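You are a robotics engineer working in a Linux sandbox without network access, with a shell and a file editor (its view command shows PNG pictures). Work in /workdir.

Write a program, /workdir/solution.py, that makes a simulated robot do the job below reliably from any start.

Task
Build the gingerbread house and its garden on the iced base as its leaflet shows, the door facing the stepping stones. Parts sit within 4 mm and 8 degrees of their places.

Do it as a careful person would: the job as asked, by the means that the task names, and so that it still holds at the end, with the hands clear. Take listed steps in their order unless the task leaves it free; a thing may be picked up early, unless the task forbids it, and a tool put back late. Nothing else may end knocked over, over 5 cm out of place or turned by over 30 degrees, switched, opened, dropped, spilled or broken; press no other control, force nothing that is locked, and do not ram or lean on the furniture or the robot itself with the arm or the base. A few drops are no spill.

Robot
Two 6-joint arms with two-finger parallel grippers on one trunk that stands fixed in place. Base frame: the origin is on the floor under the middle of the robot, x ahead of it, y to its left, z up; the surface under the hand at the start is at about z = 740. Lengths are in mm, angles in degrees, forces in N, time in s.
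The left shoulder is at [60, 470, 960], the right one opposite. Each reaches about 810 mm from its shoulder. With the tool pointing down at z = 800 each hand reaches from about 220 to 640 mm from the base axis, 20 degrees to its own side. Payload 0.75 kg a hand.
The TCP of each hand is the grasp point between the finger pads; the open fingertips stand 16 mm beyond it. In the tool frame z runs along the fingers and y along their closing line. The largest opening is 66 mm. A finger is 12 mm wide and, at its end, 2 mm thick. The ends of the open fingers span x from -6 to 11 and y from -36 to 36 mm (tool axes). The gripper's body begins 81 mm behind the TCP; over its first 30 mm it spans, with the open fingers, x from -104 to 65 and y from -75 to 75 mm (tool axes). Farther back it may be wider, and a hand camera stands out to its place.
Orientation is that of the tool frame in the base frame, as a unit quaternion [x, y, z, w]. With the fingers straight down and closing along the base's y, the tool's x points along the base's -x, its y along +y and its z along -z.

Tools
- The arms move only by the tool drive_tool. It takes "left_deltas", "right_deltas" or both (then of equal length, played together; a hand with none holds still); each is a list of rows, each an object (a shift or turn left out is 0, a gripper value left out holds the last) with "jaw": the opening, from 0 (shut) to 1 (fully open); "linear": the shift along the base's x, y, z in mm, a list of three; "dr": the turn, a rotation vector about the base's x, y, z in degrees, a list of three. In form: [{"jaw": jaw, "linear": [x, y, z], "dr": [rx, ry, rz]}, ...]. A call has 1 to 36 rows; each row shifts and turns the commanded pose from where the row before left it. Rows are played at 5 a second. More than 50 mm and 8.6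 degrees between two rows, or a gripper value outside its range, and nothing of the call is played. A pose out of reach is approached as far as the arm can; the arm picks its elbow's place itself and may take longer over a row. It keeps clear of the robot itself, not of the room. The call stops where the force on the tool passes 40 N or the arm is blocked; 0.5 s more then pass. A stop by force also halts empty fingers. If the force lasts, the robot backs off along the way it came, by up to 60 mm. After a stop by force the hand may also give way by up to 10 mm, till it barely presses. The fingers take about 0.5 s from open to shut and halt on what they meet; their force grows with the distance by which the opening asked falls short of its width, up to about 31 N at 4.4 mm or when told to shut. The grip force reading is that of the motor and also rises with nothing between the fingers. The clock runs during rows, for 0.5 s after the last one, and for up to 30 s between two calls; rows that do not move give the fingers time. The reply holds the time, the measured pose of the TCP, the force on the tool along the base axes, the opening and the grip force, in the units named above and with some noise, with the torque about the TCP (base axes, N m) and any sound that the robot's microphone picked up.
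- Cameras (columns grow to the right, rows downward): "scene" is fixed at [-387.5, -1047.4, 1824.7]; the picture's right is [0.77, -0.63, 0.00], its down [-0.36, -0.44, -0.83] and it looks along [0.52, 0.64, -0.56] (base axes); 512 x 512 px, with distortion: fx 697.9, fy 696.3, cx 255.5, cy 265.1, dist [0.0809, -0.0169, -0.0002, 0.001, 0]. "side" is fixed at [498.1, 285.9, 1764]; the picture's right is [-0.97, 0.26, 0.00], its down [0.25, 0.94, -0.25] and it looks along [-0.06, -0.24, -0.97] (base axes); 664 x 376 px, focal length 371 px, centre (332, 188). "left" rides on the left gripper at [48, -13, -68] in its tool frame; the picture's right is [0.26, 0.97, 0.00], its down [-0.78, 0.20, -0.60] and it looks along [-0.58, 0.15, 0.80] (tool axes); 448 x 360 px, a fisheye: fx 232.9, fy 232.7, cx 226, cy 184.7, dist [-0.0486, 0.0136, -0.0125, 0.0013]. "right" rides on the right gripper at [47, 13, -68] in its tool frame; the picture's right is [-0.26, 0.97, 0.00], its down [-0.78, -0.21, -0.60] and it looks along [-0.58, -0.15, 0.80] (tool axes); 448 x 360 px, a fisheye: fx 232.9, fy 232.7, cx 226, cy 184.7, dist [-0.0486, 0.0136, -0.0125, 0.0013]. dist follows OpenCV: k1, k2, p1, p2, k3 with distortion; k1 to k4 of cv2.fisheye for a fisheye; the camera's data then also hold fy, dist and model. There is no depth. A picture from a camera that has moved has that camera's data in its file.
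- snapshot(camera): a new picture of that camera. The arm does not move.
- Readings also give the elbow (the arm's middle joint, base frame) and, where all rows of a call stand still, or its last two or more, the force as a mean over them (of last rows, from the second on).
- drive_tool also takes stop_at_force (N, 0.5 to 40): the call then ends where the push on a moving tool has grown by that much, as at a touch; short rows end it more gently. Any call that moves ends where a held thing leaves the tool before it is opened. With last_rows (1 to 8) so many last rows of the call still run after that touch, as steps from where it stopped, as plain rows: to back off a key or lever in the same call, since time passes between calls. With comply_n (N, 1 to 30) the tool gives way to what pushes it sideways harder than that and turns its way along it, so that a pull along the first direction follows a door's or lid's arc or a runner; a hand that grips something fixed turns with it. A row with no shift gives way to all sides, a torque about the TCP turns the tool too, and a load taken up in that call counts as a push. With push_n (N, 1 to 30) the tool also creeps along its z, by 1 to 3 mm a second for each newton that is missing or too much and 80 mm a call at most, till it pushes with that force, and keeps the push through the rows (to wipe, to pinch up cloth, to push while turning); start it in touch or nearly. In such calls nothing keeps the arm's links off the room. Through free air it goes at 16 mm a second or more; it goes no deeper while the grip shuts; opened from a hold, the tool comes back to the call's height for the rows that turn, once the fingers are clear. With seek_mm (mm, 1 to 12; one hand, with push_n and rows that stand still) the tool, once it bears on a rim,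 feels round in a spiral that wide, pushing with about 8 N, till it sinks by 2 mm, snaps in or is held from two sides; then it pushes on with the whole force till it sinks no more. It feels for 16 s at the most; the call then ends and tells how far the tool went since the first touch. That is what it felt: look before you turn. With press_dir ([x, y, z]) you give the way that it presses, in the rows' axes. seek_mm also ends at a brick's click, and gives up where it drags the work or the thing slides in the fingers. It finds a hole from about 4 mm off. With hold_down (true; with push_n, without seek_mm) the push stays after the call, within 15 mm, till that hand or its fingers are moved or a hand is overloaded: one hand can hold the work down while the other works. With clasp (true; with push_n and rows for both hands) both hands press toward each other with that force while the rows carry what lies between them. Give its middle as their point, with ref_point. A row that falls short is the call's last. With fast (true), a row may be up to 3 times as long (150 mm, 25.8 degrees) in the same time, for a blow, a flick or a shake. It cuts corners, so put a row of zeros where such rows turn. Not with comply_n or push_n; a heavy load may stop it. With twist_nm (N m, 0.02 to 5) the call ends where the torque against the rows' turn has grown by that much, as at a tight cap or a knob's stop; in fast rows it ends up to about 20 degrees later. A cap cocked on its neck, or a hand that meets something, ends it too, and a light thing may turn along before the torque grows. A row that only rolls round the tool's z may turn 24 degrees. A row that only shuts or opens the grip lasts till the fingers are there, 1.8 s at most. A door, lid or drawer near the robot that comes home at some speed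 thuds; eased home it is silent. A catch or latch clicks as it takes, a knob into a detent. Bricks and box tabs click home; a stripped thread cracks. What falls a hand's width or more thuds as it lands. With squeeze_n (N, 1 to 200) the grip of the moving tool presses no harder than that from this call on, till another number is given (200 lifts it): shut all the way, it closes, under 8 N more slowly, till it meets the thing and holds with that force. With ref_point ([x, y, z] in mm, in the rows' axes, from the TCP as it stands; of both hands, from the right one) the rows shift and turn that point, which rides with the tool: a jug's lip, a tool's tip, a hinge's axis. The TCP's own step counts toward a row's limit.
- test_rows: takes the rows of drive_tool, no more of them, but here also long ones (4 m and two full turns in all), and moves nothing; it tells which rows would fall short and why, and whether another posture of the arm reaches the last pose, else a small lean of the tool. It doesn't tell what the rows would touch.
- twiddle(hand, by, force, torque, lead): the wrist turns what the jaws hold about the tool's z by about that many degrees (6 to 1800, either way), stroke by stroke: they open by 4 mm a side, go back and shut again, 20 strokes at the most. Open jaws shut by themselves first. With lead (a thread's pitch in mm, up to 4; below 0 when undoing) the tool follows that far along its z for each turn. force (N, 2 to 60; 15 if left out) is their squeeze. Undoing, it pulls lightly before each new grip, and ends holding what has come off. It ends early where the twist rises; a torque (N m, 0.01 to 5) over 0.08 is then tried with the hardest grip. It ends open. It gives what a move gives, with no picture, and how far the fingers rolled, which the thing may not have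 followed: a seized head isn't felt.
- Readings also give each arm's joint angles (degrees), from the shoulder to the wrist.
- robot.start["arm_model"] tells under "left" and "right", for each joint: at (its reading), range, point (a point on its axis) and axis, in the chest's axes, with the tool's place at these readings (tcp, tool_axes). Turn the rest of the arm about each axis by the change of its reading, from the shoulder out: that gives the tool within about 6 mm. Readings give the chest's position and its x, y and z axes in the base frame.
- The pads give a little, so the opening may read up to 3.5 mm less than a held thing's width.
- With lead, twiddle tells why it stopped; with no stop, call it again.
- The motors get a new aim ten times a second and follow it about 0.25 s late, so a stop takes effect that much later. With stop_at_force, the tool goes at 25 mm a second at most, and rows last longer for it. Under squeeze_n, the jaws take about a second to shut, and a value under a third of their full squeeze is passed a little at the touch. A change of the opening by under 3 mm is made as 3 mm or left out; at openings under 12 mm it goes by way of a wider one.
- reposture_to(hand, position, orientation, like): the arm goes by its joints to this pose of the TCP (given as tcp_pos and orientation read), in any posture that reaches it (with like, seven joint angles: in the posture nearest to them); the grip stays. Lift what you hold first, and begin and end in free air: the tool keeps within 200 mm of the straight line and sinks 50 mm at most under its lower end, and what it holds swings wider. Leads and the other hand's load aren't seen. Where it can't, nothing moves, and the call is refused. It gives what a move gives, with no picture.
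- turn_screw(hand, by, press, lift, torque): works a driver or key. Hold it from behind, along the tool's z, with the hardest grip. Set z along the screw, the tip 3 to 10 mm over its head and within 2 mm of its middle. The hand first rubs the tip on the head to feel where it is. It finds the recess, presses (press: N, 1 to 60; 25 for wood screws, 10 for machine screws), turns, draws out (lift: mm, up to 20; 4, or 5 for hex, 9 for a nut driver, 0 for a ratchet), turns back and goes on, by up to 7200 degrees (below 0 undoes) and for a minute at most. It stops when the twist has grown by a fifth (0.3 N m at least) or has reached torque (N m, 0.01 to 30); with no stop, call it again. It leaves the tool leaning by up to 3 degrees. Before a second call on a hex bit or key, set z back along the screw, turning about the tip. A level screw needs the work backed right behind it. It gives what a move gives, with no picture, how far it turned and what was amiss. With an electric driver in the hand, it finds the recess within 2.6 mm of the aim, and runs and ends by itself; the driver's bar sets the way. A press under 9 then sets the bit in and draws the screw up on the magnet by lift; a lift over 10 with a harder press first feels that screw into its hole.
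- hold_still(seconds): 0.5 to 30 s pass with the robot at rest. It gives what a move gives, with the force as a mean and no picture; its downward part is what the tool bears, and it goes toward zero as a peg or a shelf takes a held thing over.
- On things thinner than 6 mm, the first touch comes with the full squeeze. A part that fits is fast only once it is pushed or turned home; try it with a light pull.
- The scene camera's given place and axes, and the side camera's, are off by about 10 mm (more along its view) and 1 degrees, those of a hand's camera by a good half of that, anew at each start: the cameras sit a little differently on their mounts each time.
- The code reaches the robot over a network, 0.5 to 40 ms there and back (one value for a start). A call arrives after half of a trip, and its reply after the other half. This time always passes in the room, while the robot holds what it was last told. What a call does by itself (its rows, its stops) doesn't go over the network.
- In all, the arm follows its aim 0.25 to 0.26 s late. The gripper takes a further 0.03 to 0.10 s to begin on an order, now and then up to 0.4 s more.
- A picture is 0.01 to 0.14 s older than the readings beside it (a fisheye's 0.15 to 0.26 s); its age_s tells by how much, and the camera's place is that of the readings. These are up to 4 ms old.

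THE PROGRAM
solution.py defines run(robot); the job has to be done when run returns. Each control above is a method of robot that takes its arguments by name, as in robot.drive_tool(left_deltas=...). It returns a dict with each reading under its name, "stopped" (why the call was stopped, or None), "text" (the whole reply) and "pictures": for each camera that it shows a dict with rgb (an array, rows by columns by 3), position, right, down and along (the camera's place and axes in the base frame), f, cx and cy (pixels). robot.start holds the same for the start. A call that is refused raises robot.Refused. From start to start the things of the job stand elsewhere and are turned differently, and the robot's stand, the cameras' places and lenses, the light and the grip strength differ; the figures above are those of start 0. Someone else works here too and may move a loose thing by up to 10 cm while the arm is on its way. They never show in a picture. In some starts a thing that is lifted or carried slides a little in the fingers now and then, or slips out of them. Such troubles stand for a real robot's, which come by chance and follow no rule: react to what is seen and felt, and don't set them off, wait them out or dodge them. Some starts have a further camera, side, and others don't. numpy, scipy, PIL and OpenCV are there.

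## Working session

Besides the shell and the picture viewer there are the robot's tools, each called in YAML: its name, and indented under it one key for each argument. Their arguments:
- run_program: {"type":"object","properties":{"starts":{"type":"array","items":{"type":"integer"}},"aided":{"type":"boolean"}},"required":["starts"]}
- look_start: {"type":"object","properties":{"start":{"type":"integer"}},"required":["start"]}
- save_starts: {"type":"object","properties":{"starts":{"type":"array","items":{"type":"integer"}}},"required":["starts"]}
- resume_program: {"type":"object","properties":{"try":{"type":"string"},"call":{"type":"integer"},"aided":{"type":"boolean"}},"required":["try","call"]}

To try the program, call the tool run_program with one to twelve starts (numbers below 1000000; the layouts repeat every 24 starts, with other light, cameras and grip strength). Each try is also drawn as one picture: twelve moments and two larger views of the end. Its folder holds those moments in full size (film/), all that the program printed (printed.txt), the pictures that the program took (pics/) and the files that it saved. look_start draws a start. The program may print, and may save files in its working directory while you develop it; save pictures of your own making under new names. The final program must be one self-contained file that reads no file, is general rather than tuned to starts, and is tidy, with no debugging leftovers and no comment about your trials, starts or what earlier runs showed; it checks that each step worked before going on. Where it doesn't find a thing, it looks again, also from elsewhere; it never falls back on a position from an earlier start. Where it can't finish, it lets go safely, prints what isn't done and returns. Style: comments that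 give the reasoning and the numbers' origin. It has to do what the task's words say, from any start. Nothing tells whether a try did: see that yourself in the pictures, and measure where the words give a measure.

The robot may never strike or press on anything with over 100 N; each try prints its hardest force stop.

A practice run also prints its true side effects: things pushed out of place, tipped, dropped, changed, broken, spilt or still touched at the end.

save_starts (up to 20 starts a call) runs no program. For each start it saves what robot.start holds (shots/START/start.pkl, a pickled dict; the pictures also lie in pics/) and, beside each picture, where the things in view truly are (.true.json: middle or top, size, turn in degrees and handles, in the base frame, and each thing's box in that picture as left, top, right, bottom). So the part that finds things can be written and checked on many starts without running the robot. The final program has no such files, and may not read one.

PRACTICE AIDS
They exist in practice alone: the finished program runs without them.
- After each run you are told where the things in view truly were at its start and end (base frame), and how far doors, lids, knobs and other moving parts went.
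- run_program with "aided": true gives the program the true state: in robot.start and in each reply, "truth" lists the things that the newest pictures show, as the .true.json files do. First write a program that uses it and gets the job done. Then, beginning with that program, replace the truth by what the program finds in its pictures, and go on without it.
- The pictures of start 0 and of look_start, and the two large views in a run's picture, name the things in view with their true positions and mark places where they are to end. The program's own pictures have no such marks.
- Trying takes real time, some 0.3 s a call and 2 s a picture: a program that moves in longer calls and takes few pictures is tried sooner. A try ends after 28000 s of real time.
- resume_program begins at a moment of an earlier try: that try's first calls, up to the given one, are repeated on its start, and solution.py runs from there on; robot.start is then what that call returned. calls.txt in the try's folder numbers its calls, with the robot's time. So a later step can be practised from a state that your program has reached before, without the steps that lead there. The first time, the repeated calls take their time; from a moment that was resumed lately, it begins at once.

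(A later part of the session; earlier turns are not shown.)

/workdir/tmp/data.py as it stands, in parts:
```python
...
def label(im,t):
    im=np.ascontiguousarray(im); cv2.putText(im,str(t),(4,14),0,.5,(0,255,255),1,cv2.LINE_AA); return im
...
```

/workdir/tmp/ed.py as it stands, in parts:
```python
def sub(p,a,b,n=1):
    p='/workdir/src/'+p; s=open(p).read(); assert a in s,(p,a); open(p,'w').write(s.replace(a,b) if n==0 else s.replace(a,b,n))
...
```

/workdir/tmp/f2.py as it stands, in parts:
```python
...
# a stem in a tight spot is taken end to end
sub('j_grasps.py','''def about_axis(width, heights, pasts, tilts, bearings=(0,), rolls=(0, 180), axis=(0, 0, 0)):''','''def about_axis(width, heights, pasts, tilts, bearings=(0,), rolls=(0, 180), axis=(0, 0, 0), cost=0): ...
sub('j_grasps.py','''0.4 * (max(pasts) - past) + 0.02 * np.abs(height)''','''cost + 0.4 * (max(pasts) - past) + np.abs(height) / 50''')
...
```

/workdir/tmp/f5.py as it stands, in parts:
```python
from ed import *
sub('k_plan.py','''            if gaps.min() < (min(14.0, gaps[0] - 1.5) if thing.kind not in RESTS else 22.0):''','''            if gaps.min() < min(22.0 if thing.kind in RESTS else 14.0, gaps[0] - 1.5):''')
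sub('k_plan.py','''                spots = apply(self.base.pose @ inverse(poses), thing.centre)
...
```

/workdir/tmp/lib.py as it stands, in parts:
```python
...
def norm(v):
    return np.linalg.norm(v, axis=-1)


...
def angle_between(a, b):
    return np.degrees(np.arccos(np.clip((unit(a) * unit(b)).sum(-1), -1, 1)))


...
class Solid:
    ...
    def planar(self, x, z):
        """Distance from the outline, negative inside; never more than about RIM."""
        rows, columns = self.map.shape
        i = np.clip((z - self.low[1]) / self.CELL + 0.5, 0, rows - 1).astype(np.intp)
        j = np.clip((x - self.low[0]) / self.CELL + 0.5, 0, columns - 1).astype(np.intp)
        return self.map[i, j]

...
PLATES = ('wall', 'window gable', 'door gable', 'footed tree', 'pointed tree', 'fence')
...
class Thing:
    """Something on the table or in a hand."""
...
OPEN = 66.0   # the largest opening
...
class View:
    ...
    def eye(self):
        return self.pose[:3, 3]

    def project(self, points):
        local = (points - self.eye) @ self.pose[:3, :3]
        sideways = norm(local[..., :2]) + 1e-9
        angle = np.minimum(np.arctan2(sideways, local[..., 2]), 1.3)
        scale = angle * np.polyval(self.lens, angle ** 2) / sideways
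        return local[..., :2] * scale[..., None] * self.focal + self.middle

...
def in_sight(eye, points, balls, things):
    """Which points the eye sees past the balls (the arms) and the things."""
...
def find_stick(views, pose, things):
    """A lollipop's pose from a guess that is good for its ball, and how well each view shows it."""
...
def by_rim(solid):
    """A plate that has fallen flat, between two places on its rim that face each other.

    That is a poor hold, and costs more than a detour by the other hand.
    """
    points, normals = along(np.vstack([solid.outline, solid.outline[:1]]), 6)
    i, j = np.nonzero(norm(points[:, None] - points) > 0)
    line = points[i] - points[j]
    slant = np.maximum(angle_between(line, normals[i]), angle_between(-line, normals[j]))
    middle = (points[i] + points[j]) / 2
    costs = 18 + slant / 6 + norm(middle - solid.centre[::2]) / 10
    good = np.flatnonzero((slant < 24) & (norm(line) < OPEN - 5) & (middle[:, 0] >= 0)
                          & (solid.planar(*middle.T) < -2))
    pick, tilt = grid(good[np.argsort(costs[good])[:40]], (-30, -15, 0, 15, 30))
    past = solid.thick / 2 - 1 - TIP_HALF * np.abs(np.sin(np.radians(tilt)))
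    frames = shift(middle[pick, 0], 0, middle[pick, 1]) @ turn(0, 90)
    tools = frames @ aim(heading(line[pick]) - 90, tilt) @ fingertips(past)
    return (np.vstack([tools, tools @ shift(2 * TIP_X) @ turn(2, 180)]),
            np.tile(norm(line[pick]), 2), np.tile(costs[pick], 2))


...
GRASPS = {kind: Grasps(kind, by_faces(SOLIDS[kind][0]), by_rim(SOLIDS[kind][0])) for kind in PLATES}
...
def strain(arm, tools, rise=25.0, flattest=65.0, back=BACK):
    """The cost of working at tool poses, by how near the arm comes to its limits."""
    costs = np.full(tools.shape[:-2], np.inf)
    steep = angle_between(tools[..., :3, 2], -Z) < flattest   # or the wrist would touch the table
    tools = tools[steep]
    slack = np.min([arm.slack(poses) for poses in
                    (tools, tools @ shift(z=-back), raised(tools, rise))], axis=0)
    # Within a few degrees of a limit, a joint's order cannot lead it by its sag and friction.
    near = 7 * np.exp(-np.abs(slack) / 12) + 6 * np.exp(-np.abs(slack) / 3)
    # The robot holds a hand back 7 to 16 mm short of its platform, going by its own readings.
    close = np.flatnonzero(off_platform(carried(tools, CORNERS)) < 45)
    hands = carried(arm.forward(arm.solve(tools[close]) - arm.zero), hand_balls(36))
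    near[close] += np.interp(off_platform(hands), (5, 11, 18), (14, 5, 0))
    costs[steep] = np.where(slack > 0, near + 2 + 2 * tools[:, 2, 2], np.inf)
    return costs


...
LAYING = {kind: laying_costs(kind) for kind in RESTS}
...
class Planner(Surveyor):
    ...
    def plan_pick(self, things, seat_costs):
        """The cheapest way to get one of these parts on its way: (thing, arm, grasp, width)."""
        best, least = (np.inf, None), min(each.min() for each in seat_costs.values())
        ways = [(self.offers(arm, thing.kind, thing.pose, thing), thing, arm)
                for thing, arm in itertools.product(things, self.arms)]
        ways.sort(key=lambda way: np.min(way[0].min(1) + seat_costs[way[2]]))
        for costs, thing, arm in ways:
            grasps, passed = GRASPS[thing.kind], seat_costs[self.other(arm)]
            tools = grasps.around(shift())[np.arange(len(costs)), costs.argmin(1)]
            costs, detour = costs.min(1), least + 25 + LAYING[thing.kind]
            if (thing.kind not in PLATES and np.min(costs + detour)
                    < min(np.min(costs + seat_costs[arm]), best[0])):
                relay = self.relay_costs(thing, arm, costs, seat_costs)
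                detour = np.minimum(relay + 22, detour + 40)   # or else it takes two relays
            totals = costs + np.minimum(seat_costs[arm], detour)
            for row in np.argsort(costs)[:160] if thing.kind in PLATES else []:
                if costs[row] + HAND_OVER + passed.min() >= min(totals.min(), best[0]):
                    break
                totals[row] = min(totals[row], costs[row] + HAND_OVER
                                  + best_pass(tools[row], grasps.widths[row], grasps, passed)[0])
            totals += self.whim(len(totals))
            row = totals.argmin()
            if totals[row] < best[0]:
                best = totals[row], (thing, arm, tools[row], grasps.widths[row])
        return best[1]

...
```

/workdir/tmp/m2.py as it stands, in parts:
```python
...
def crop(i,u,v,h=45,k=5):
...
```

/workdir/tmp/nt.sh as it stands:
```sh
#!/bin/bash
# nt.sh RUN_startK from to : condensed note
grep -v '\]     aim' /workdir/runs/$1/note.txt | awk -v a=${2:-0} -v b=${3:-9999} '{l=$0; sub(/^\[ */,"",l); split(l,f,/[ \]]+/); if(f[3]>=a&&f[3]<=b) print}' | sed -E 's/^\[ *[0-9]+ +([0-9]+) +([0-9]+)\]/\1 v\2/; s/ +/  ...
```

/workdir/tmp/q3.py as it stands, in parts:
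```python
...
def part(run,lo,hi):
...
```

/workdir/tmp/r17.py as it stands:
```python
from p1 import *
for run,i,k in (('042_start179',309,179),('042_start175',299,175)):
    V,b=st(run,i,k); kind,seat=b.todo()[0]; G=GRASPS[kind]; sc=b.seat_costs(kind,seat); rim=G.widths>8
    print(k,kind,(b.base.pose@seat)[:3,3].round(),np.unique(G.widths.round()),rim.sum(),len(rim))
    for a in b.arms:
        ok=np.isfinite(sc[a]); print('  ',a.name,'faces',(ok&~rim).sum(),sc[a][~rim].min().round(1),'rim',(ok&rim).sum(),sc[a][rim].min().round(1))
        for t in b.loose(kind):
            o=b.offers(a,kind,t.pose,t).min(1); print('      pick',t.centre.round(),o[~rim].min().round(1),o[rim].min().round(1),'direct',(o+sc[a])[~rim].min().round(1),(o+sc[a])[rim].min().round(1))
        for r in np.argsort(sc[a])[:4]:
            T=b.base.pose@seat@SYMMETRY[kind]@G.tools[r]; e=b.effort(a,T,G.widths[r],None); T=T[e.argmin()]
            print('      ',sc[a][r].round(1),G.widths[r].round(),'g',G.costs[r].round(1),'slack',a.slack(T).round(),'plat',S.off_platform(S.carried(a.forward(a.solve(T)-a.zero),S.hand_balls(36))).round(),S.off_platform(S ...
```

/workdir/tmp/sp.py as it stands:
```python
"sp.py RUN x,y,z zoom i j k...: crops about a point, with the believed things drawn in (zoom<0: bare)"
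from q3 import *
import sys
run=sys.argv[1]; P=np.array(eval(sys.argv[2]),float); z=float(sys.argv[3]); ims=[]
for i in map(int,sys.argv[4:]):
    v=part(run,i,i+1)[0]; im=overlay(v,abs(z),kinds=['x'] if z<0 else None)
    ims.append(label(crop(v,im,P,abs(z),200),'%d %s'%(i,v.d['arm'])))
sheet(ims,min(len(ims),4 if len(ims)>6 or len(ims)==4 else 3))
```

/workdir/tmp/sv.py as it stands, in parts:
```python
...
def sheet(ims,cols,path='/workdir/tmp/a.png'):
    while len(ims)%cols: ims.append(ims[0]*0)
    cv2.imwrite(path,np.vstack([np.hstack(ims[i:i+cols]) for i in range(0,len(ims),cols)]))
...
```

```bash
cd /workdir; cat tmp/e16.py tmp/dbg.py tmp/s1.py tmp/st.py tmp/q3.py tmp/p1.py; ls runs | tail -30
```

```text
def trace(cls,name,show=lambda s,a,r:''):
    @wrap_method(cls,name)
    def _(f,s,*a,**k):
        try: r=f(s,*a,**k)
        except Trouble as e:
            if not hasattr(e,'told'): e.told=1; say(name,'TROUBLE',e,[(x.name,x.lineno) for x in traceback.extract_tb(e.__traceback__) if x.name not in('_','<lambda>')])
            raise
        t=show(s,a,r)
        if t is not None: say(name,t)
        return r
def tinfo(t): return '%s %s'%(t.kind,t.centre.round())
trace(Handler,'pick',lambda s,a,r:'%s %s %s tilt %.0f gap %.1f slack %.0f'%(r,tinfo(a[0]),a[1].name,angle_between(a[1].pose[:3,2],-Z),a[1].gap,a[1].slack(a[1].pose)))
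trace(Handler,'hand_over',lambda s,a,r:'%s'%s.other(a[0]).pose[:3,3].round()); trace(Handler,'put_down',lambda s,a,r:a[1][:3,3].round()); trace(Handler,'drag',lambda s,a,r:'%s %s'%(tinfo(a[0]),a[1]))
trace(Builder,'find_holder',lambda s,a,r:'%s %.0f'%(tinfo(a[0]),yaw_of(a[0].pose)))
LASTFIT=[]
@wrap_method(Fit,'__init__')
def _(f,s,*a,**k): f(s,*a,**k); LASTFIT.append(s); del LASTFIT[:-12]
def finfo(f): return 'm%.2f n%d %s'%(f.match,f.count,f.step.round(1))
STK=[]
_fs=find_stick
def find_stick(views,pose,*a):
    r=_fs(views,pose,*a); STK[:]=['sc %s turn %.0f'%(r[1],angle_between(r[0][:3,2],pose[:3,2]))]; return r
@wrap_method(Handler,'gauge')
def _(f,s,arm,views):
    LASTFIT.clear(); STK.clear(); r=f(s,arm,views); b=max(LASTFIT,key=lambda x:x.match-.03*LASTFIT.index(x)); at=''
    if LOW:
        Q=inverse(s.base.pose@LOW[0])@arm.load.pose
        at='AT %s'%difference(np.eye(4),Q).round(1) if not STK else 'TIP %s lean %.0f'%((apply(Q,-BALL*Z)+BALL*Z).round(1),angle_between(Q[:3,2],Z))
    say('  gauge v%d'%len(views),'' if r else 'UNSEEN','try%d'%LASTFIT.index(b),finfo(b),*STK,at); return r
trace(Handler,'sight_base',lambda s,a,r:None if min(f.match for f in LASTFIT[-1-len(a[0]):])>.7 and max(norm(f.step[:3]) for f in LASTFIT[-1-len(a[0]):])<2 else ' | '.join('m%.2f n%d %s'%(f.match,f.count,f.step[:3].round(1)) for f in LASTFIT[-1-len(a[0]):]))
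trace(Builder,'inspect',lambda s,a,r:tinfo(a[0])+finfo(LASTFIT[-1]))
trace(Builder,'verify',lambda s,a,r:('SEATED ' if a[0].seat is not None else 'UNSEATED ')+tinfo(a[0])+finfo(LASTFIT[-1]))
trace(Builder,'review',lambda s,a,r:'done')
def after(b): pass
trace(Builder,'follow',lambda s,a,r:tinfo(a[0])+finfo(LASTFIT[-1]))
trace(Builder,'take_stock',lambda s,a,r:'missing %s'%s.missing)
trace(Builder,'prepare',lambda s,a,r:'missing %s %s'%(s.missing,[tinfo(t) for t in s.things if t.kind not in PLATES]))
trace(Builder,'step',lambda s,a,r:None)
@wrap_method(Handler,'close_on')
def _(f,s,arm,thing,grasp,width):
    say('  pregrasp',finfo(LASTFIT[-1]))
    try: f(s,arm,thing,grasp,width)
    finally: say('  closed %.1f/%.0f force %.1f'%(arm.gap,width,NOW['last'][arm.name+'_grip_force']),difference(np.eye(4),inverse(thing.pose@grasp)@arm.pose).round(1))
LOW=[]
@wrap_method(Handler,'lower')
def _(f,s,arm,seat,*a):
    LOW.append(seat); say('lower',arm.load.kind,arm.name,'tilt %.0f slack %.0f'%(angle_between(arm.pose[:3,2],-Z),arm.slack(arm.pose))); B[:]=[s]
    try: return f(s,arm,seat,*a)
    finally: LOW.clear()
B=[]
@wrap_method(Arm,'glide')
def _(f,s,goal,*a,**k):
    f(s,goal,*a,**k)
    if LOW:
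        P=inverse(B[0].base.pose@LOW[0]); say('    aim',(P@goal@s.hold)[:3,3].round(1),'err',difference(P@goal@s.hold,P@s.load.pose).round(1))
@wrap_method(Surveyor,'confirm')
def _(f,s,fit):
    r=f(s,fit); say('confirm',fit.thing.kind,fit.thing.centre.round(),round(fit.match,2),bool(r),finfo(LASTFIT[-1]),len(LASTFIT[-1].views)); return r
SKIP=[]; LIMIT=[1e9]; MAXSET=[99]
@wrap_method(Planner,'todo')
def _(f,s): return [p for p in f(s) if p[0] not in SKIP]
@wrap_method(Builder,'step')
def _(f,s):
    if NOW['t']>LIMIT[0] or s.setbacks>MAXSET[0]: raise TimeoutError('time')
    if len(VIEWS)-DONE[0]>60: dump()
    try: return f(s)
    except Trouble: raise
    except Exception: say(traceback.format_exc()); raise
def layout(robot):
    b=[t for t in robot.start['truth'] if 'base' in t['name']][0]['centre']
    return min(BASES,key=lambda k:norm(np.array(BASES[k])-b[:2]))
HOUSE=['wall','window gable','door gable','roof','candy stick']; GARDEN=[k for k in RESTS if k not in HOUSE]
def run(robot):
    setup(robot); b=Builder(Spy(robot))
    try: b.work(); b.wind_up(); after(b); say('TODO',[k for k,_ in b.todo()])
    except Exception: say(traceback.format_exc()); b.snap(b.arms[0])
    finish()
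BASES={0: (505, 56), 1: (556, 67), 2: (472, 41), 3: (449, 77), 4: (506, 42), 5: (544, 73), 6: (509, 30), 7: (552, -20), 8: (552, -70), 9: (447, -7), 10: (509, -70), 11: (556, -12), 12: (566, 28), 13: (527, -49), 14: (538, 37), 15: (531, -86), 16: (632, -109), 17: (537, 42), 18: (535, -165), 19: (536, -48), 20: (538, -41), 21: (538, 41), 22: (539, 89), 23: (563, -21)}


# ---- development only ----
import resource, pickle, time, traceback, os
np.set_printoptions(precision=2,suppress=True,linewidth=170)
NOTE=open('note.txt','w'); T0=time.time(); VIEWS=[]; MOVES=[]; NOW={'t':0,'calls':0,'wait':0}
def say(*a): print('[%4.0f %4.0f %3d]'%(time.time()-T0,NOW['t'],len(VIEWS)),*a,file=NOTE,flush=True)
class Spy:
    def __init__(s,r): s.r=r; s.start=r.start; s.Refused=r.Refused
    def __getattr__(s,n):
        def f(**kw):
            t=time.time()
            try: r=getattr(s.r,n)(**kw)
            except s.Refused as e: say('REFUSED',n,str(e)[:110]); raise
            NOW['wait']+=time.time()-t; NOW['calls']+=1; NOW['t']=r.get('t',NOW['t']); NOW['last']=r
            if r.get('stopped'): say('STOP',r['stopped'])
            return r
        return f
def wrap_method(cls,name):
    def deco(g):
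        f=getattr(cls,name); setattr(cls,name,lambda s,*a,**k:g(f,s,*a,**k))
    return deco
@wrap_method(Bench,'snap')
def _(f,s,arm):
    v=f(s,arm); v.index=len(VIEWS); r=NOW['last']; p=r['pictures'][arm.name]
    VIEWS.append(dict(pic={**p,'rgb':cv2.imencode('.png',p['rgb'])[1]},pose=v.pose,hands=v.hands,balance=v.balance,arm=arm.name,reading=arm.reading,zero=arm.zero,mount=arm.mount,truth=r.get('truth'),
        things=[(t.kind,t.pose.copy(),t.seat is not None,any(a.load is t for a in s.arms)) for t in s.things],call=NOW['calls'],t=NOW['t']))
    return v
@wrap_method(Arm,'follow')
def _(f,s,path,*a,**k):
    q0=s.q; f(s,path,*a,**k); MOVES.append((s.name,q0,path[-1],s.q,s.trim.copy(),np.diff(np.vstack([q0,path]),axis=0)[-1],len(path)))
DONE=[0,0]
def dump():
    while DONE[0]<len(VIEWS):
        a,b=DONE[0],min(DONE[0]+90,len(VIEWS)); pickle.dump(dict(views=VIEWS[a:b],moves=MOVES[DONE[1]:]),open('log_%04d.pkl'%a,'wb')); DONE[:]=b,len(MOVES); VIEWS[a:b]=[0]*(b-a)
def finish():
    dump(); say('end; waited %.0f cpu %.0f calls %d rss %d'%(NOW['wait'],time.process_time(),NOW['calls'],resource.getrusage(0).ru_maxrss/1024))
def setup(robot):
    LIMIT[0]=4000; MAXSET[0]=6
"state(V,i): a Builder on a kinematic stand-in, as things stood at view i"
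from sv import *
import lib as S
class Rb:
    class Refused(Exception): pass
    def __init__(s,k): s.start=pickle.load(open(f'/workdir/shots/{k%24}/start.pkl','rb'))
def state(V,i,k=0):
    b=S.Builder(Rb(k)); d=V[i].d
    for arm in b.arms:
        w=[v for v in V[:i+2] if v.d['arm']==arm.name][-1].d if arm.name!=d['arm'] else d
        arm.reading,arm.zero,arm.mount=w['reading'],w['zero'],w['mount']; arm.gap=w.get('gap',66)
        def go(path,gap=None,free=True,arm=arm):
            arm.reading=path[-1]-arm.zero; arm.gap=arm.gap if gap is None else gap
            if arm.load: arm.load.pose=arm.pose@arm.hold
        arm.follow=go; arm.anchor=lambda:None
    for kind,p,seated,held in d['things']:
        t=S.Thing(kind,p); b.things.append(t)
        if kind=='base': b.base=t
        if kind=='rack': b.rack=t; b.left_end=355
        if kind=='block': b.right_end=t.centre[1]-115
        if seated:
            t.seat=inverse(b.base.pose)@p
        if held:
            arm=min(b.arms,key=lambda a:norm(a.pose[:3,3]-t.centre)); arm.load=t; arm.hold=inverse(arm.pose)@p; arm.grasp=inverse(arm.hold)
            arm.width={'lollipop':23,'roof':19,'stem':18,'cap':28.5,'candy stick':9}.get(kind,6.5); arm.gap=arm.width-2
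    r0=[t for t in next(v for v in V if any(t[0]=='rack' for t in v.d['things']) and any(t[0]=='block' for t in v.d['things'])).d['things'] if t[0]=='rack'][0]
    b.rack_place=S.Thing('rack',r0[1]); b.left_end=b.rack_place.centre[1]+125; b.floor,b.far_end=TABLE,np.inf; b.arranged=True
    return b
"fences in the rack: surveys, and 140's later looks"
from st import *
import re
def part(run,lo,hi):
    out={}
    for f in sorted(glob.glob(f'/workdir/runs/{run}/log*.pkl')):
        a=int(f[-8:-4])
        if a>hi or a+95<lo: continue
        for j,d in enumerate(pickle.load(open(f,'rb'))['views']):
            if lo<=a+j<hi:
                v=S.View({**d['pic'],'rgb':cv2.imdecode(d['pic']['rgb'],1)},d['pose'],d['hands']); v.balance=d['balance']; v.d=d; out[a+j]=v
    return [out[k] for k in sorted(out)]
def marks(run,word): return [int(m.group(1)) for l in open('../runs/%s/note.txt'%run) for m in [re.match(r'\[ *\d+ +\d+ +(\d+)\] '+word,l)] if m]
if __name__=='__main__':
  FITS=[]; _i=S.Fit.__init__
  def init(s,k,*a,**kw): _i(s,k,*a,**kw); FITS.append(s)
  S.Fit.__init__=init
  for k in range(134,144):
    run='036_start%d'%k; e=marks(run,'prepare')[0]; V=part(run,0,e+1); b=state(V,e,k)
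    true=[t.centre for t in b.things if t.kind=='fence']; b.things=[t for t in b.things if t.kind!='fence']; b.missing=['fence']*4; FITS.clear()
    b.find_racked(V[8:22]); print(k,len(b.missing),' '.join('%.0f:m%.2f n%d'%(min(norm(f.thing.centre-c) for c in true),f.match,f.count) for f in sorted(FITS,key=lambda f:-f.evidence)[:7]),flush=True)
  run='036_start140'
  for e in marks(run,'take_stock')[1:]:
    s=max(x for x in marks(run,'follow base') if x<e); V=part(run,s-10,e+1); b=state(V,len(V)-1,140)
    b.things=[t for t in b.things if t.kind!='fence' or t.seat is not None]; b.missing=['fence']*2; FITS.clear(); b.find_racked(V[:-1])
    print(e,len(b.missing),' '.join('%s:m%.2f n%d'%(f.thing.centre.round(),f.match,f.count) for f in sorted(FITS,key=lambda f:-f.evidence)[:4]),flush=True)
    for j,batch in enumerate(b.lying('fence',V[:10])):
        near=lambda spot:[v for v in sorted(V[:10],key=lambda v:norm(v.eye-spot)) if v.shows(spot[None])[0]][:3]
        F=[b.fit('fence',g,near(S.Thing('fence',g).centre)) for g in batch]
        print('    ',j,' '.join('%s %.0f:m%.2f n%d%s'%(f.thing.centre.round(),yaw_of(f.pose),f.share,f.count,'' if b.plausible(f.thing) else 'X') for f in F))
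        if j==1: break
from q3 import *
import time
def st(run,i,k):
    V=part(run,0,45)+part(run,i-12,i+3); return V,state(V,45+12,k)
if __name__=='__main__':
  for k,i in ((151,150),(152,186),(155,363)):
    V,b=st('037_start%d'%k,i,k); arm=[a for a in b.arms if a.load][0]; kind,seat=b.todo()[0]; G=GRASPS[kind]
    print(k,kind,arm.name,len(G.costs),'rim',(G.widths>8).sum(),'held',inverse(arm.hold)[:3,2].round(2),inverse(arm.hold)[:3,3].round(0))
    sc=b.seat_costs(kind,seat)
    for a in b.arms:
        ok=np.isfinite(sc[a]); print('  ',a.name,'finite',ok.sum(),'faces',(ok&(G.widths<8)).sum(),'min',sc[a].min().round(1),'tilts',np.unique(np.degrees(np.arctan2(G.tools[ok,0,2],-G.tools[ok,2,2])).round()))
    print('   seating now',b.plan_seating(arm,b.base.pose@seat)[0])
    t0=time.time()
    try: r=b.plan_pass(arm,sc); print('  ok',r[0][:3,2],r[1])
    except Trouble as e: print(e)
    print(time.time()-t0)
037_start155
038_start156
038_start157
038_start158
038_start159
038_start160
038_start161
038_start162
038_start163
038_start164
039_start165
039_start166
039_start167
039_start168
039_start169
039_start170
039_start171
039_start172
039_start173
040_start168
041_start168
042_start174
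042_start175
042_start176
042_start177
042_start178
042_start179
042_start180
042_start192
042_start193
```

```bash
cd /workdir/tmp; python3 - <<'E'
from ed import *
sub('k_plan.py',"(5, 11, 18), (14, 5, 0))","(7, 12, 18), (35, 5, 0))")
sub('j_grasps.py',"""    good = np.flatnonzero((slant < 24) & (norm(line) < OPEN - 5) & (middle[:, 0] >= 0)
                          & (solid.planar(*middle.T) < -2))""","""    # Not across one picket of a fence: the opened fingers would land on the next ones.
    good = np.flatnonzero((slant < 24) & (norm(line) > 20) & (norm(line) < OPEN - 5)
                          & (middle[:, 0] >= 0) & (solid.planar(*middle.T) < -2))""")
sub('k_plan.py',"""            costs, detour = costs.min(1), least + 25 + LAYING[thing.kind]
""","""            costs, detour = costs.min(1), least + 25 + LAYING[thing.kind] * (thing.kind not in PLATES)
""")
E
cd ..; python3 build.py; cd tmp; python3 -c "
import lib as S, numpy as np
for k in S.PLATES: print(k,np.unique(S.GRASPS[k].widths.round(),return_counts=True))
"; python3 r17.py; grep -n 'lollipop' ../runs/042_start193/note.txt | head -40
```

```text
wall (array([ 7., 60., 61.]), array([362, 220, 180]))
window gable (array([ 7., 55., 57., 59.]), array([284,  16,  14,  18]))
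door gable (array([ 7., 26., 36., 37., 38., 40., 43., 44.]), array([284,  60,   8,  14,  10,  14,  96,  18]))
footed tree (array([ 6., 30., 40., 41.]), array([690,   8,  16,  12]))
pointed tree (array([6.]), array([574]))
fence (array([ 6., 50., 52.]), array([546, 260, 120]))
179 fence [409. -69. 749.] [ 6. 50. 52.] 380 926
   left faces 0 inf rim 0 inf
      pick [336. 351. 763.] 2.0 inf direct inf inf
      pick [310. 223. 763.] 1.3 inf direct inf inf
       inf 6.0 g 0.6 slack -17.0 plat 126.0 128.0 [-0.85 -0.15 -0.5 ]
       inf 6.0 g 0.6 slack -17.0 plat 128.0 130.0 [-0.85 -0.15 -0.5 ]
       inf 6.0 g 0.6 slack -15.0 plat 139.0 141.0 [-0.75 -0.13 -0.64]
       inf 6.0 g 0.6 slack -14.0 plat 142.0 144.0 [-0.75 -0.13 -0.64]
   right faces 29 4.4 rim 0 inf
      pick [336. 351. 763.] inf inf direct inf inf
      pick [310. 223. 763.] inf inf direct inf inf
       4.4 6.0 g 1.3 slack 21.0 plat 174.0 174.0 [ 0.  0. -1.]
       4.4 6.0 g 1.3 slack 21.0 plat 174.0 174.0 [-0. -0. -1.]
       5.0 6.0 g 2.6 slack 24.0 plat 179.0 179.0 [ 0.17  0.03 -0.98]
       5.1 6.0 g 2.6 slack 24.0 plat 125.0 125.0 [ 0.17  0.03 -0.98]
175 fence [425. -65. 749.] [ 6. 50. 52.] 380 926
   left faces 0 inf rim 0 inf
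      pick [354. 206. 763.] 1.2 26.9 direct inf inf
      pick [337. 337. 763.] 1.8 inf direct inf inf
       inf 6.0 g 0.6 slack -17.0 plat 157.0 162.0 [-0.81 -0.31 -0.5 ]
       inf 6.0 g 0.6 slack -17.0 plat 159.0 164.0 [-0.81 -0.31 -0.5 ]
       inf 6.0 g 0.6 slack -15.0 plat 169.0 173.0 [-0.72 -0.27 -0.64]
       inf 6.0 g 0.6 slack -15.0 plat 171.0 175.0 [-0.72 -0.27 -0.64]
   right faces 27 4.8 rim 18 22.5
      pick [354. 206. 763.] inf inf direct inf inf
      pick [337. 337. 763.] inf inf direct inf inf
       4.8 6.0 g 1.3 slack 18.0 plat 192.0 192.0 [ 0.  0. -1.]
       4.8 6.0 g 1.3 slack 18.0 plat 192.0 192.0 [-0. -0. -1.]
       5.3 6.0 g 2.6 slack 21.0 plat 196.0 196.0 [ 0.16  0.06 -0.98]
       5.7 6.0 g 2.6 slack 19.0 plat 145.0 145.0 [ 0.16  0.06 -0.98]
4:[ 331  185  27] confirm lollipop [ 374. -118.  748.] 0.91 True m1.00 n77 [-0.3  0.3 -0.  -0.1  0.7 -0.1] 1
5:[ 348  193  28] confirm lollipop [306. -12. 748.] 0.75 True m1.00 n79 [ 0.3  0.4 -0.   2.5 -2.6  0.5] 1
8:[ 384  212  31] prepare missing [] ['base [553.  72. 749.]', 'leaflet [842.  48. 875.]', 'rack [489. 314. 746.]', 'block [ 493. -179.  749.]', 'roof [ 769. -268.  757.]', 'roof [ 224. -211.  758.]', 'candy stick [ 519. -188.  762.]', 'lollipop [ 374. -118.  748.]', 'lollipop [306. -12. 747.]', 'cap [ 452. -236.  766.]', 'stem [384. -42. 763.]']
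9:[ 397  220  32] inspect lollipop [306. -12. 748.]m0.98 n79 [-0.  -0.2  0.  -2.   2.9 -0.3]
13:[ 429  242  34] pick True lollipop [306. -15. 768.] right tilt 6 gap 20.0 slack 24
16:[ 457  260  36] inspect lollipop [ 310. -113.  747.]m1.00 n73 [ 0.2  0.2  0.  -1.7 -1.3 -0.1]
318:[3118 1738 277] inspect lollipop [317. -86. 746.]m0.48 n172 [-0.1  0.1  0.6  0.9 22.5  7.1]
322:[3200 1777 279] pick True lollipop [317. -86. 770.] right tilt 1 gap 20.8 slack 32
325:[3292 1820 282] inspect lollipop [ 259. -120.  749.]m0.91 n168 [-0.2 -6.3  0.2 -2.8 -1.8 -2.1]
329:[3335 1848 284] pick True lollipop [ 260. -120.  765.] left tilt 19 gap 20.5 slack 19
332:[3383 1868 287] lower lollipop left tilt 62 slack 20
341:[3464 1892 295] verify SEATED lollipop [460. 101. 775.]m0.73 n139 [-1.9  3.3 -1.2 -3.7 -2.3 -1.1]
342:[3518 1918 296] inspect lollipop [ 374. -119.  747.]m0.97 n81 [ 0.3 -1.4 -0.   2.4 -1.8 -0.4]
346:[3589 1954 298] pick True lollipop [ 374. -119.  767.] right tilt 2 gap 20.3 slack 29
349:[3698 1996 300] inspect lollipop [ 334. -114.  748.]m1.00 n79 [-0.5 -0.7  0.  -0.6 -2.6 -1. ]
353:[3762 2033 302] pick True lollipop [ 332. -114.  767.] left tilt 28 gap 20.3 slack 19
356:[3814 2054 305] lower lollipop left tilt 55 slack 36
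364:[3857 2067 309] lower lollipop left tilt 56 slack 38
372:[3891 2080 313] lower lollipop left tilt 53 slack 35
380:[3933 2094 317] lower lollipop left tilt 54 slack 36
388:[3973 2107 321] lower lollipop left tilt 53 slack 34
402:[4047 2128 329] lower lollipop left tilt 54 slack 35
416:[4137 2151 337] lower lollipop left tilt 55 slack 34
424:[4197 2165 341] lower lollipop left tilt 65 slack 33
432:[4263 2179 345] lower lollipop left tilt 54 slack 37
440:[4300 2192 349] lower lollipop left tilt 59 slack 36
448:[4345 2205 353] lower lollipop left tilt 52 slack 38
459:[4403 2224 359] lower lollipop left tilt 55 slack 38
465:[4436 2236 361] step TROUBLE the lollipop does not go in [('step', 2962), ('build_in', 2921), ('seat', 2634)]
469:[4572 2314 373] verify SEATED lollipop [459. 103. 775.]m0.72 n132 [-0.8  3.4 -1.1 -4.5 -0.9 -0.1]
530:[5116 2600 414] inspect lollipop [286. 212. 747.]m1.00 n72 [ 0.4  0.4  0.  -0.8 -2.6  0.3]
534:[5147 2620 416] pick True lollipop [284. 212. 772.] left tilt 26 gap 20.6 slack 38
537:[5185 2638 419] lower lollipop left tilt 59 slack 38
546:[5268 2661 427] verify SEATED lollipop [373. 101. 775.]m0.58 n137 [ 1.2  0.1 -0.9 -0.7  2.3 -0.7]
643:[6126 2997 491] verify SEATED lollipop [459. 102. 775.]m0.72 n176 [ 3.5 -1.4  0.   2.3  3.9  0.4]
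644:[6126 2997 491] verify SEATED lollipop [372. 102. 775.]m0.58 n214 [-0.  -0.3  0.2  2.  -1.   0.7]
```

```bash
cd /workdir/tmp; W=150 bash nt.sh 042_start193 302 362; python3 sp.py 042_start193 373,101,790 -3 304 305 306 307 308 309 311 313
```

```text
2033 v302 gauge v1 try0 m0.97 n29 [0.6 0.4 1.1 -0 0 0] sc [0.63] turn 0 
2033 v302 pick True lollipop [332 -114 767] left tilt 28 gap 20.3 slack 19
2044 v303 gauge v1 try0 m0.94 n31 [-0.7 0.7 1.7 -0 0 -0] sc [0.56] turn 0 
2054 v305 gauge v2 try0 m0.76 n29 [0.3 -0.4 -1.2 0 0 0] sc [0.58 0.24] turn 1 
2054 v305 lower lollipop left tilt 55 slack 36
2062 v307 sight_base m0.79 n239 [0 0.1 -0] | m0.90 n121 [0 0 -0.2] | m0.69 n118 [0.2 0.3 0.4]
2062 v307 gauge v2 try0 m0.89 n27 [1.3 0.3 -1.4 -0 -0 -0] sc [0.44 0.44] turn 26 TIP [2.1 -19 12.5] lean 26
2067 v309 sight_base m0.76 n257 [-0.1 0.1 -0] | m0.89 n122 [0.1 -0.1 -0] | m0.67 n135 [0.2 0.3 0.3]
2067 v309 gauge v2 try0 m0.89 n27 [-0.8 0 -0.1 -0 0 0] sc [0.67 0.35] turn 24 
2067 v309 lower lollipop left tilt 56 slack 38
2075 v311 sight_base m0.80 n238 [0.1 0.1 0.1] | m0.93 n120 [0.1 -0.1 0.1] | m0.69 n115 [0.1 0.2 0.5]
2075 v311 gauge v2 try0 m0.84 n31 [0.8 -0 -0.9 0 -0 -0] sc [0.41 0.35] turn 20 TIP [2.7 -16.8 13.8] lean 20
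2080 v313 sight_base m0.75 n255 [-0.1 -0.1 -0] | m0.88 n122 [0.1 -0.1 -0] | m0.64 n132 [0.1 0.3 0.4]
2080 v313 gauge v2 try0 m0.81 n29 [-0.7 0.3 0.6 0 0 -0] sc [0.61 0.33] turn 21 
2080 v313 lower lollipop left tilt 53 slack 35
2089 v315 sight_base m0.79 n240 [-0.1 0.1 0] | m0.91 n121 [0 0 -0.1] | m0.68 n116 [0.2 0.3 0.5]
2089 v315 gauge v2 try0 m0.89 n31 [1.1 -0.1 -1.7 0 -0 -0] sc [0.48 0.39] turn 22 TIP [2 -17.2 13.2] lean 21
2094 v317 sight_base m0.76 n255 [0.1 -0.1 -0] | m0.89 n121 [0.2 -0.2 -0] | m0.68 n132 [-0 0.3 0.4]
2094 v317 gauge v2 try0 m0.81 n29 [-0.2 0.2 -0.3 0 0 -0] sc [0.65 0.4] turn 20 
2094 v317 lower lollipop left tilt 54 slack 36
2102 v319 sight_base m0.80 n241 [0 -0.1 -0.1] | m0.94 n121 [0.1 -0 -0.2] | m0.68 n118 [0.1 0.4 0.4]
2102 v319 gauge v2 try0 m0.88 n31 [0.6 -0.5 -1.4 -0 -0 0] sc [0.35 0.38] turn 20 TIP [2.2 -16.2 13] lean 20
2107 v321 sight_base m0.75 n255 [-0.1 0.2 0.1] | m0.87 n121 [0.1 -0.1 0.2] | m0.65 n131 [0.1 0.2 0.4]
2107 v321 gauge v2 try0 m0.84 n31 [-0.4 -0.7 0.1 -0 0 -0] sc [0.58 0.32] turn 19 
2107 v321 lower lollipop left tilt 53 slack 34
2115 v323 sight_base m0.79 n240 [0 -0.3 -0] | m0.94 n119 [0 -0 -0.2] | m0.65 n119 [0.2 0.3 0.4]
2115 v323 gauge v2 try0 m0.74 n29 [-0.6 0 1.1 -0 -0 0] sc [0.49 0.26] turn 2 TIP [-0.7 1.1 8.3] lean 2
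2119 v325 sight_base m0.78 n238 [0 0.1 0] | m0.92 n124 [0 0 -0.2] | m0.62 n115 [0.1 0.2 0.5]
2119 v325 gauge v2 try0 m0.62 n29 [0.1 -0.5 0.5 0 -0 -0] sc [0.44 0.24] turn 2 TIP [-0.2 1.6 4.9] lean 2
2123 v327 sight_base m0.77 n234 [0.2 -0 -0.1] | m0.91 n119 [0 0 -0.2] | m0.65 n113 [-0.1 0.2 0.4]
2123 v327 gauge v2 try0 m0.65 n26 [-0.2 -0.3 0.2 0 -0 -0] sc [0.27 0.55] turn 20 TIP [2.9 -19.9 1.6] lean 20
2128 v329 sight_base m0.78 n247 [-0.1 0.2 0.1] | m0.88 n120 [0.1 -0.1 0.1] | m0.69 n125 [-0 0.1 0.4]
2128 v329 gauge v2 try0 m0.52 n31 [0.4 -0.4 -1.4 -0 0 0] sc [0.59 0.34] turn 19 
2128 v329 lower lollipop left tilt 54 slack 35
2138 v331 sight_base m0.78 n239 [-0.3 -0.2 -0] | m0.89 n122 [0.1 -0.1 -0.1] | m0.67 n117 [0.1 0.3 0.4]
2138 v331 gauge v2 try0 m0.42 n31 [0 -0.1 -0.3 -0 -0 0] sc [0.48 0.24] turn 3 TIP [-0.3 1.5 10.6] lean 3
2141 v333 sight_base m0.80 n232 [0.2 0.1 0.1] | m0.92 n119 [0.1 -0.1 -0] | m0.68 n113 [0 0.1 0.4]
2141 v333 gauge v2 try0 m0.87 n25 [0.6 -0.4 -1.9 -0 -0 0] sc [0.47 0.17] turn 1 TIP [0.3 0.5 6.4] lean 1
2146 v335 sight_base m0.80 n229 [-0 0 0] | m0.92 n118 [-0 0 -0.2] | m0.68 n110 [0.1 0.1 0.3]
2146 v335 gauge v2 try0 m0.72 n23 [-0.6 -0.2 1.3 0 0 -0] sc [0.42 0.45] turn 17 TIP [2 -17.5 0.3] lean 16
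2151 v337 sight_base m0.75 n248 [-0 0.1 0.1] | m0.88 n118 [0.1 -0.1 0.2] | m0.64 n128 [0.1 0.2 0.4]
2151 v337 gauge v2 try0 m0.72 n32 [-0.9 -1.5 0.3 0 -0 -0] sc [0.6 0.09] turn 26 
2151 v337 lower lollipop left tilt 55 slack 34
2160 v339 sight_base m0.73 n226 [-0 0.2 -0.4] | m0.86 n108 [-0 0.1 -0.5] | m0.63 n116 [0.2 0.5 0.3]
2160 v339 gauge v2 try0 m0.84 n25 [-0.1 0.2 -0.3 0 -0 0] sc [0.62 0.16] turn 7 TIP [1.5 -6.3 13.5] lean 7
2165 v341 sight_base m0.71 n223 [0 -0.3 0] | m0.82 n97 [0 -0.1 0] | m0.63 n125 [0.1 0.3 0.4]
2165 v341 gauge v2 try0 m0.90 n20 [0.8 0 0.2 -0 0 -0] sc [0.67 0.1] turn 5 
2165 v341 lower lollipop left tilt 65 slack 33
2174 v343 sight_base m0.75 n239 [-0.3 -0 -0.1] | m0.82 n124 [-0.1 0.1 -0.2] | m0.68 n114 [-0 0.2 0.3]
2174 v343 gauge v2 try0 m0.96 n26 [0.3 -0.6 -2.8 -0 -0 0] sc [0.64 0.07] turn 3 TIP [-1.4 3.7 14.6] lean 3
2179 v345 sight_base m0.70 n252 [0.1 0.1 -0.1] | m0.85 n115 [-0.1 0.1 -0.2] | m0.62 n127 [0.1 0.3 0.4]
2179 v345 gauge v2 try0 m0.79 n21 [-0.7 0.5 2.8 -0 -0 -0] sc [0.69 0.05] turn 3 
2179 v345 lower lollipop left tilt 54 slack 37
2186 v347 sight_base m0.76 n222 [-0.3 -0 -0] | m0.92 n108 [-0.1 -0 -0.1] | m0.62 n112 [0.4 0.3 0.4]
2186 v347 gauge v2 try0 m0.83 n23 [-0.2 0.4 1.4 -0 0 -0] sc [0.52 0.13] turn 17 TIP [3 -15.3 10.7] lean 17
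2192 v349 sight_base m0.70 n237 [-0.4 0 -0] | m0.78 n109 [0 -0.1 -0] | m0.62 n126 [0.1 0.3 0.4]
2192 v349 gauge v2 try0 m0.94 n35 [-0 0.1 0.2 -0 -0 -0] sc [0.64 0.18] turn 10 
2192 v349 lower lollipop left tilt 59 slack 36
2200 v351 sight_base m0.76 n235 [-0.3 0.2 0.1] | m0.84 n123 [-0.1 -0 -0] | m0.67 n112 [0.3 0.1 0.3]
2200 v351 gauge v2 try0 m0.80 n28 [-0.1 -0.8 -3.6 -0 -0 0] sc [0.59 0.27] turn 5 TIP [-2.2 6.8 13.9] lean 5
2205 v353 sight_base m0.71 n256 [-0.2 0 0.1] | m0.84 n125 [-0.1 0 0] | m0.57 n130 [0.3 0.1 0.4]
2205 v353 gauge v2 try0 m0.80 n22 [-1.1 0.1 2.2 -0 -0 0] sc [0.65 0.21] turn 2 
2205 v353 lower lollipop left tilt 52 slack 38
2214 v355 sight_base m0.75 n220 [0.3 -0.1 0.1] | m0.87 n108 [-0.1 0.1 -0.1] | m0.65 n110 [0.3 0.3 0.6]
2214 v355 gauge v2 try0 m0.83 n23 [-0.6 -0.1 0.7 -0 -0 0] sc [0.55 0.06] turn 4 TIP [1.7 -6.6 10] lean 4
2218 v357 sight_base m0.77 n228 [-0.1 0.1 0.2] | m0.92 n114 [-0.1 0.1 -0] | m0.66 n108 [0.4 0.1 0.5]
2218 v357 gauge v2 try0 m0.51 n22 [-1.1 0.9 1 -0 -0 -0] sc [0.54 0.16] turn 15 TIP [2 -15.8 7.6] lean 15
2224 v359 sight_base m0.71 n245 [0.1 0.1 0.1] | m0.80 n119 [-0.1 -0 0.1] | m0.64 n126 [0.4 0.3 0.6]
2224 v359 gauge v2 try0 m0.90 n31 [0.5 -0.2 -0.9 0 -0 -0] sc [0.64 0.13] turn 9 
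2224 v359 lower lollipop left tilt 55 slack 38
2232 v361 sight_base m0.76 n242 [0.3 0 0] | m0.84 n125 [-0.1 0.1 -0.1] | m0.69 n115 [0.2 0.3 0.4]
2232 v361 gauge v2 try0 m0.93 n29 [0.4 -0.9 -3.5 -0 -0 0] sc [0.58 0.26] turn 5 TIP [-0.2 8 13.9] lean 4
2236 v361 step TROUBLE the lollipop does not go in [('step', 2962), ('build_in', 2921), ('seat', 2634)]
```

View /workdir/tmp/a.png

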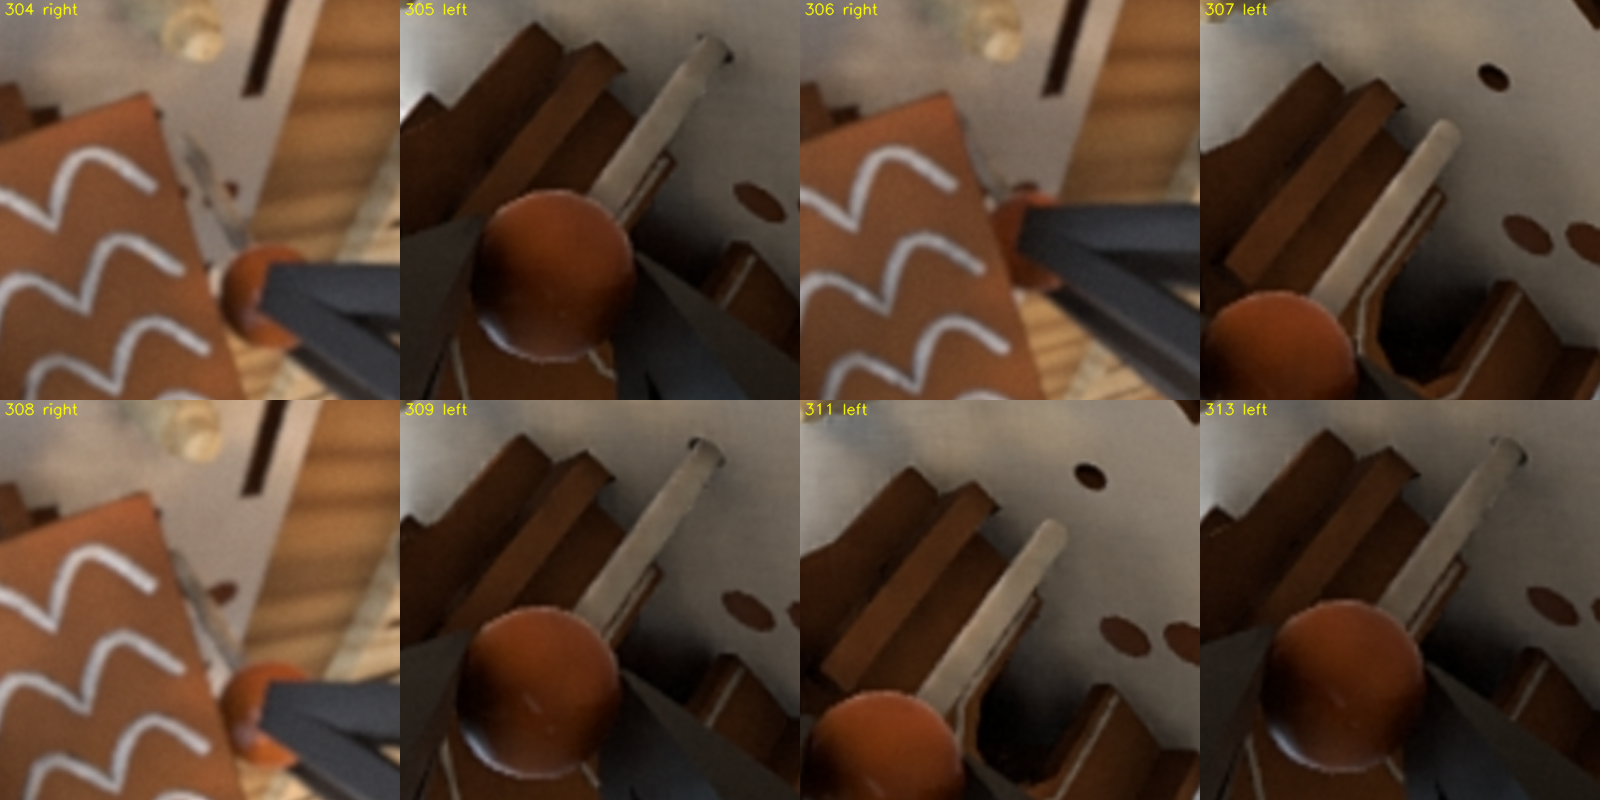

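```bash
cd /workdir/tmp; cat > r18.py <<'E'
from q3 import *
import sys
run='042_start193'; ims=[]
for i in (305,309,313,325):
    V=part(run,i,i+4)
    before=[p for k,p,s,h in V[0].d['things'] if h][0]
    things=[S.Thing(k,p) for k,p,s,h in V[0].d['things'] if s]
    pose,sc=S.find_stick(V[:2],before,things); print(i,sc,angle_between(pose[:3,2],before[:3,2]),pose[:3,2].round(2),before[:3,2].round(2),V[1].eye.round(),V[0].eye.round())
    for v in V[:2]:
        z=5; im=cv2.resize(np.uint8(v.rgb),None,fx=z,fy=z,interpolation=cv2.INTER_CUBIC)
        for p,c in ((before,(0,255,0)),(pose,(255,0,255))):
            P=p[:3,3]-np.arange(14,S.BALL+1,4)[:,None]*p[:3,2]; ok=S.in_sight(v.eye,P,np.zeros((0,4)),things)
            for x,o in zip(v.project(P),ok): cv2.circle(im,tuple(np.int32((x+.5)*z-.5)),3,c,-1 if o else 1)
        ims.append(label(crop(v,im,before[:3,3]-25*Z,z,200),'%d'%i))
sheet(ims,4)
E
python3 r18.py
```

```text
305 [0.42 0.38] 22.79303880352659 [-0.13  0.36  0.92] [ 0.   -0.01  1.  ] [259.  36. 889.] [338. 187. 822.]
309 [0.41 0.37] 19.08557956858025 [-0.14  0.3   0.94] [-0.  0.  1.] [259.  36. 889.] [339. 184. 828.]
313 [0.47 0.37] 19.479358441807236 [-0.12  0.31  0.94] [ 0. -0.  1.] [259.  36. 889.] [338. 185. 826.]
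325 [0.29 0.53] 20.72260383672707 [-0.13  0.33  0.93] [-0.01  0.    1.  ] [260.  36. 890.] [337. 186. 814.]
```

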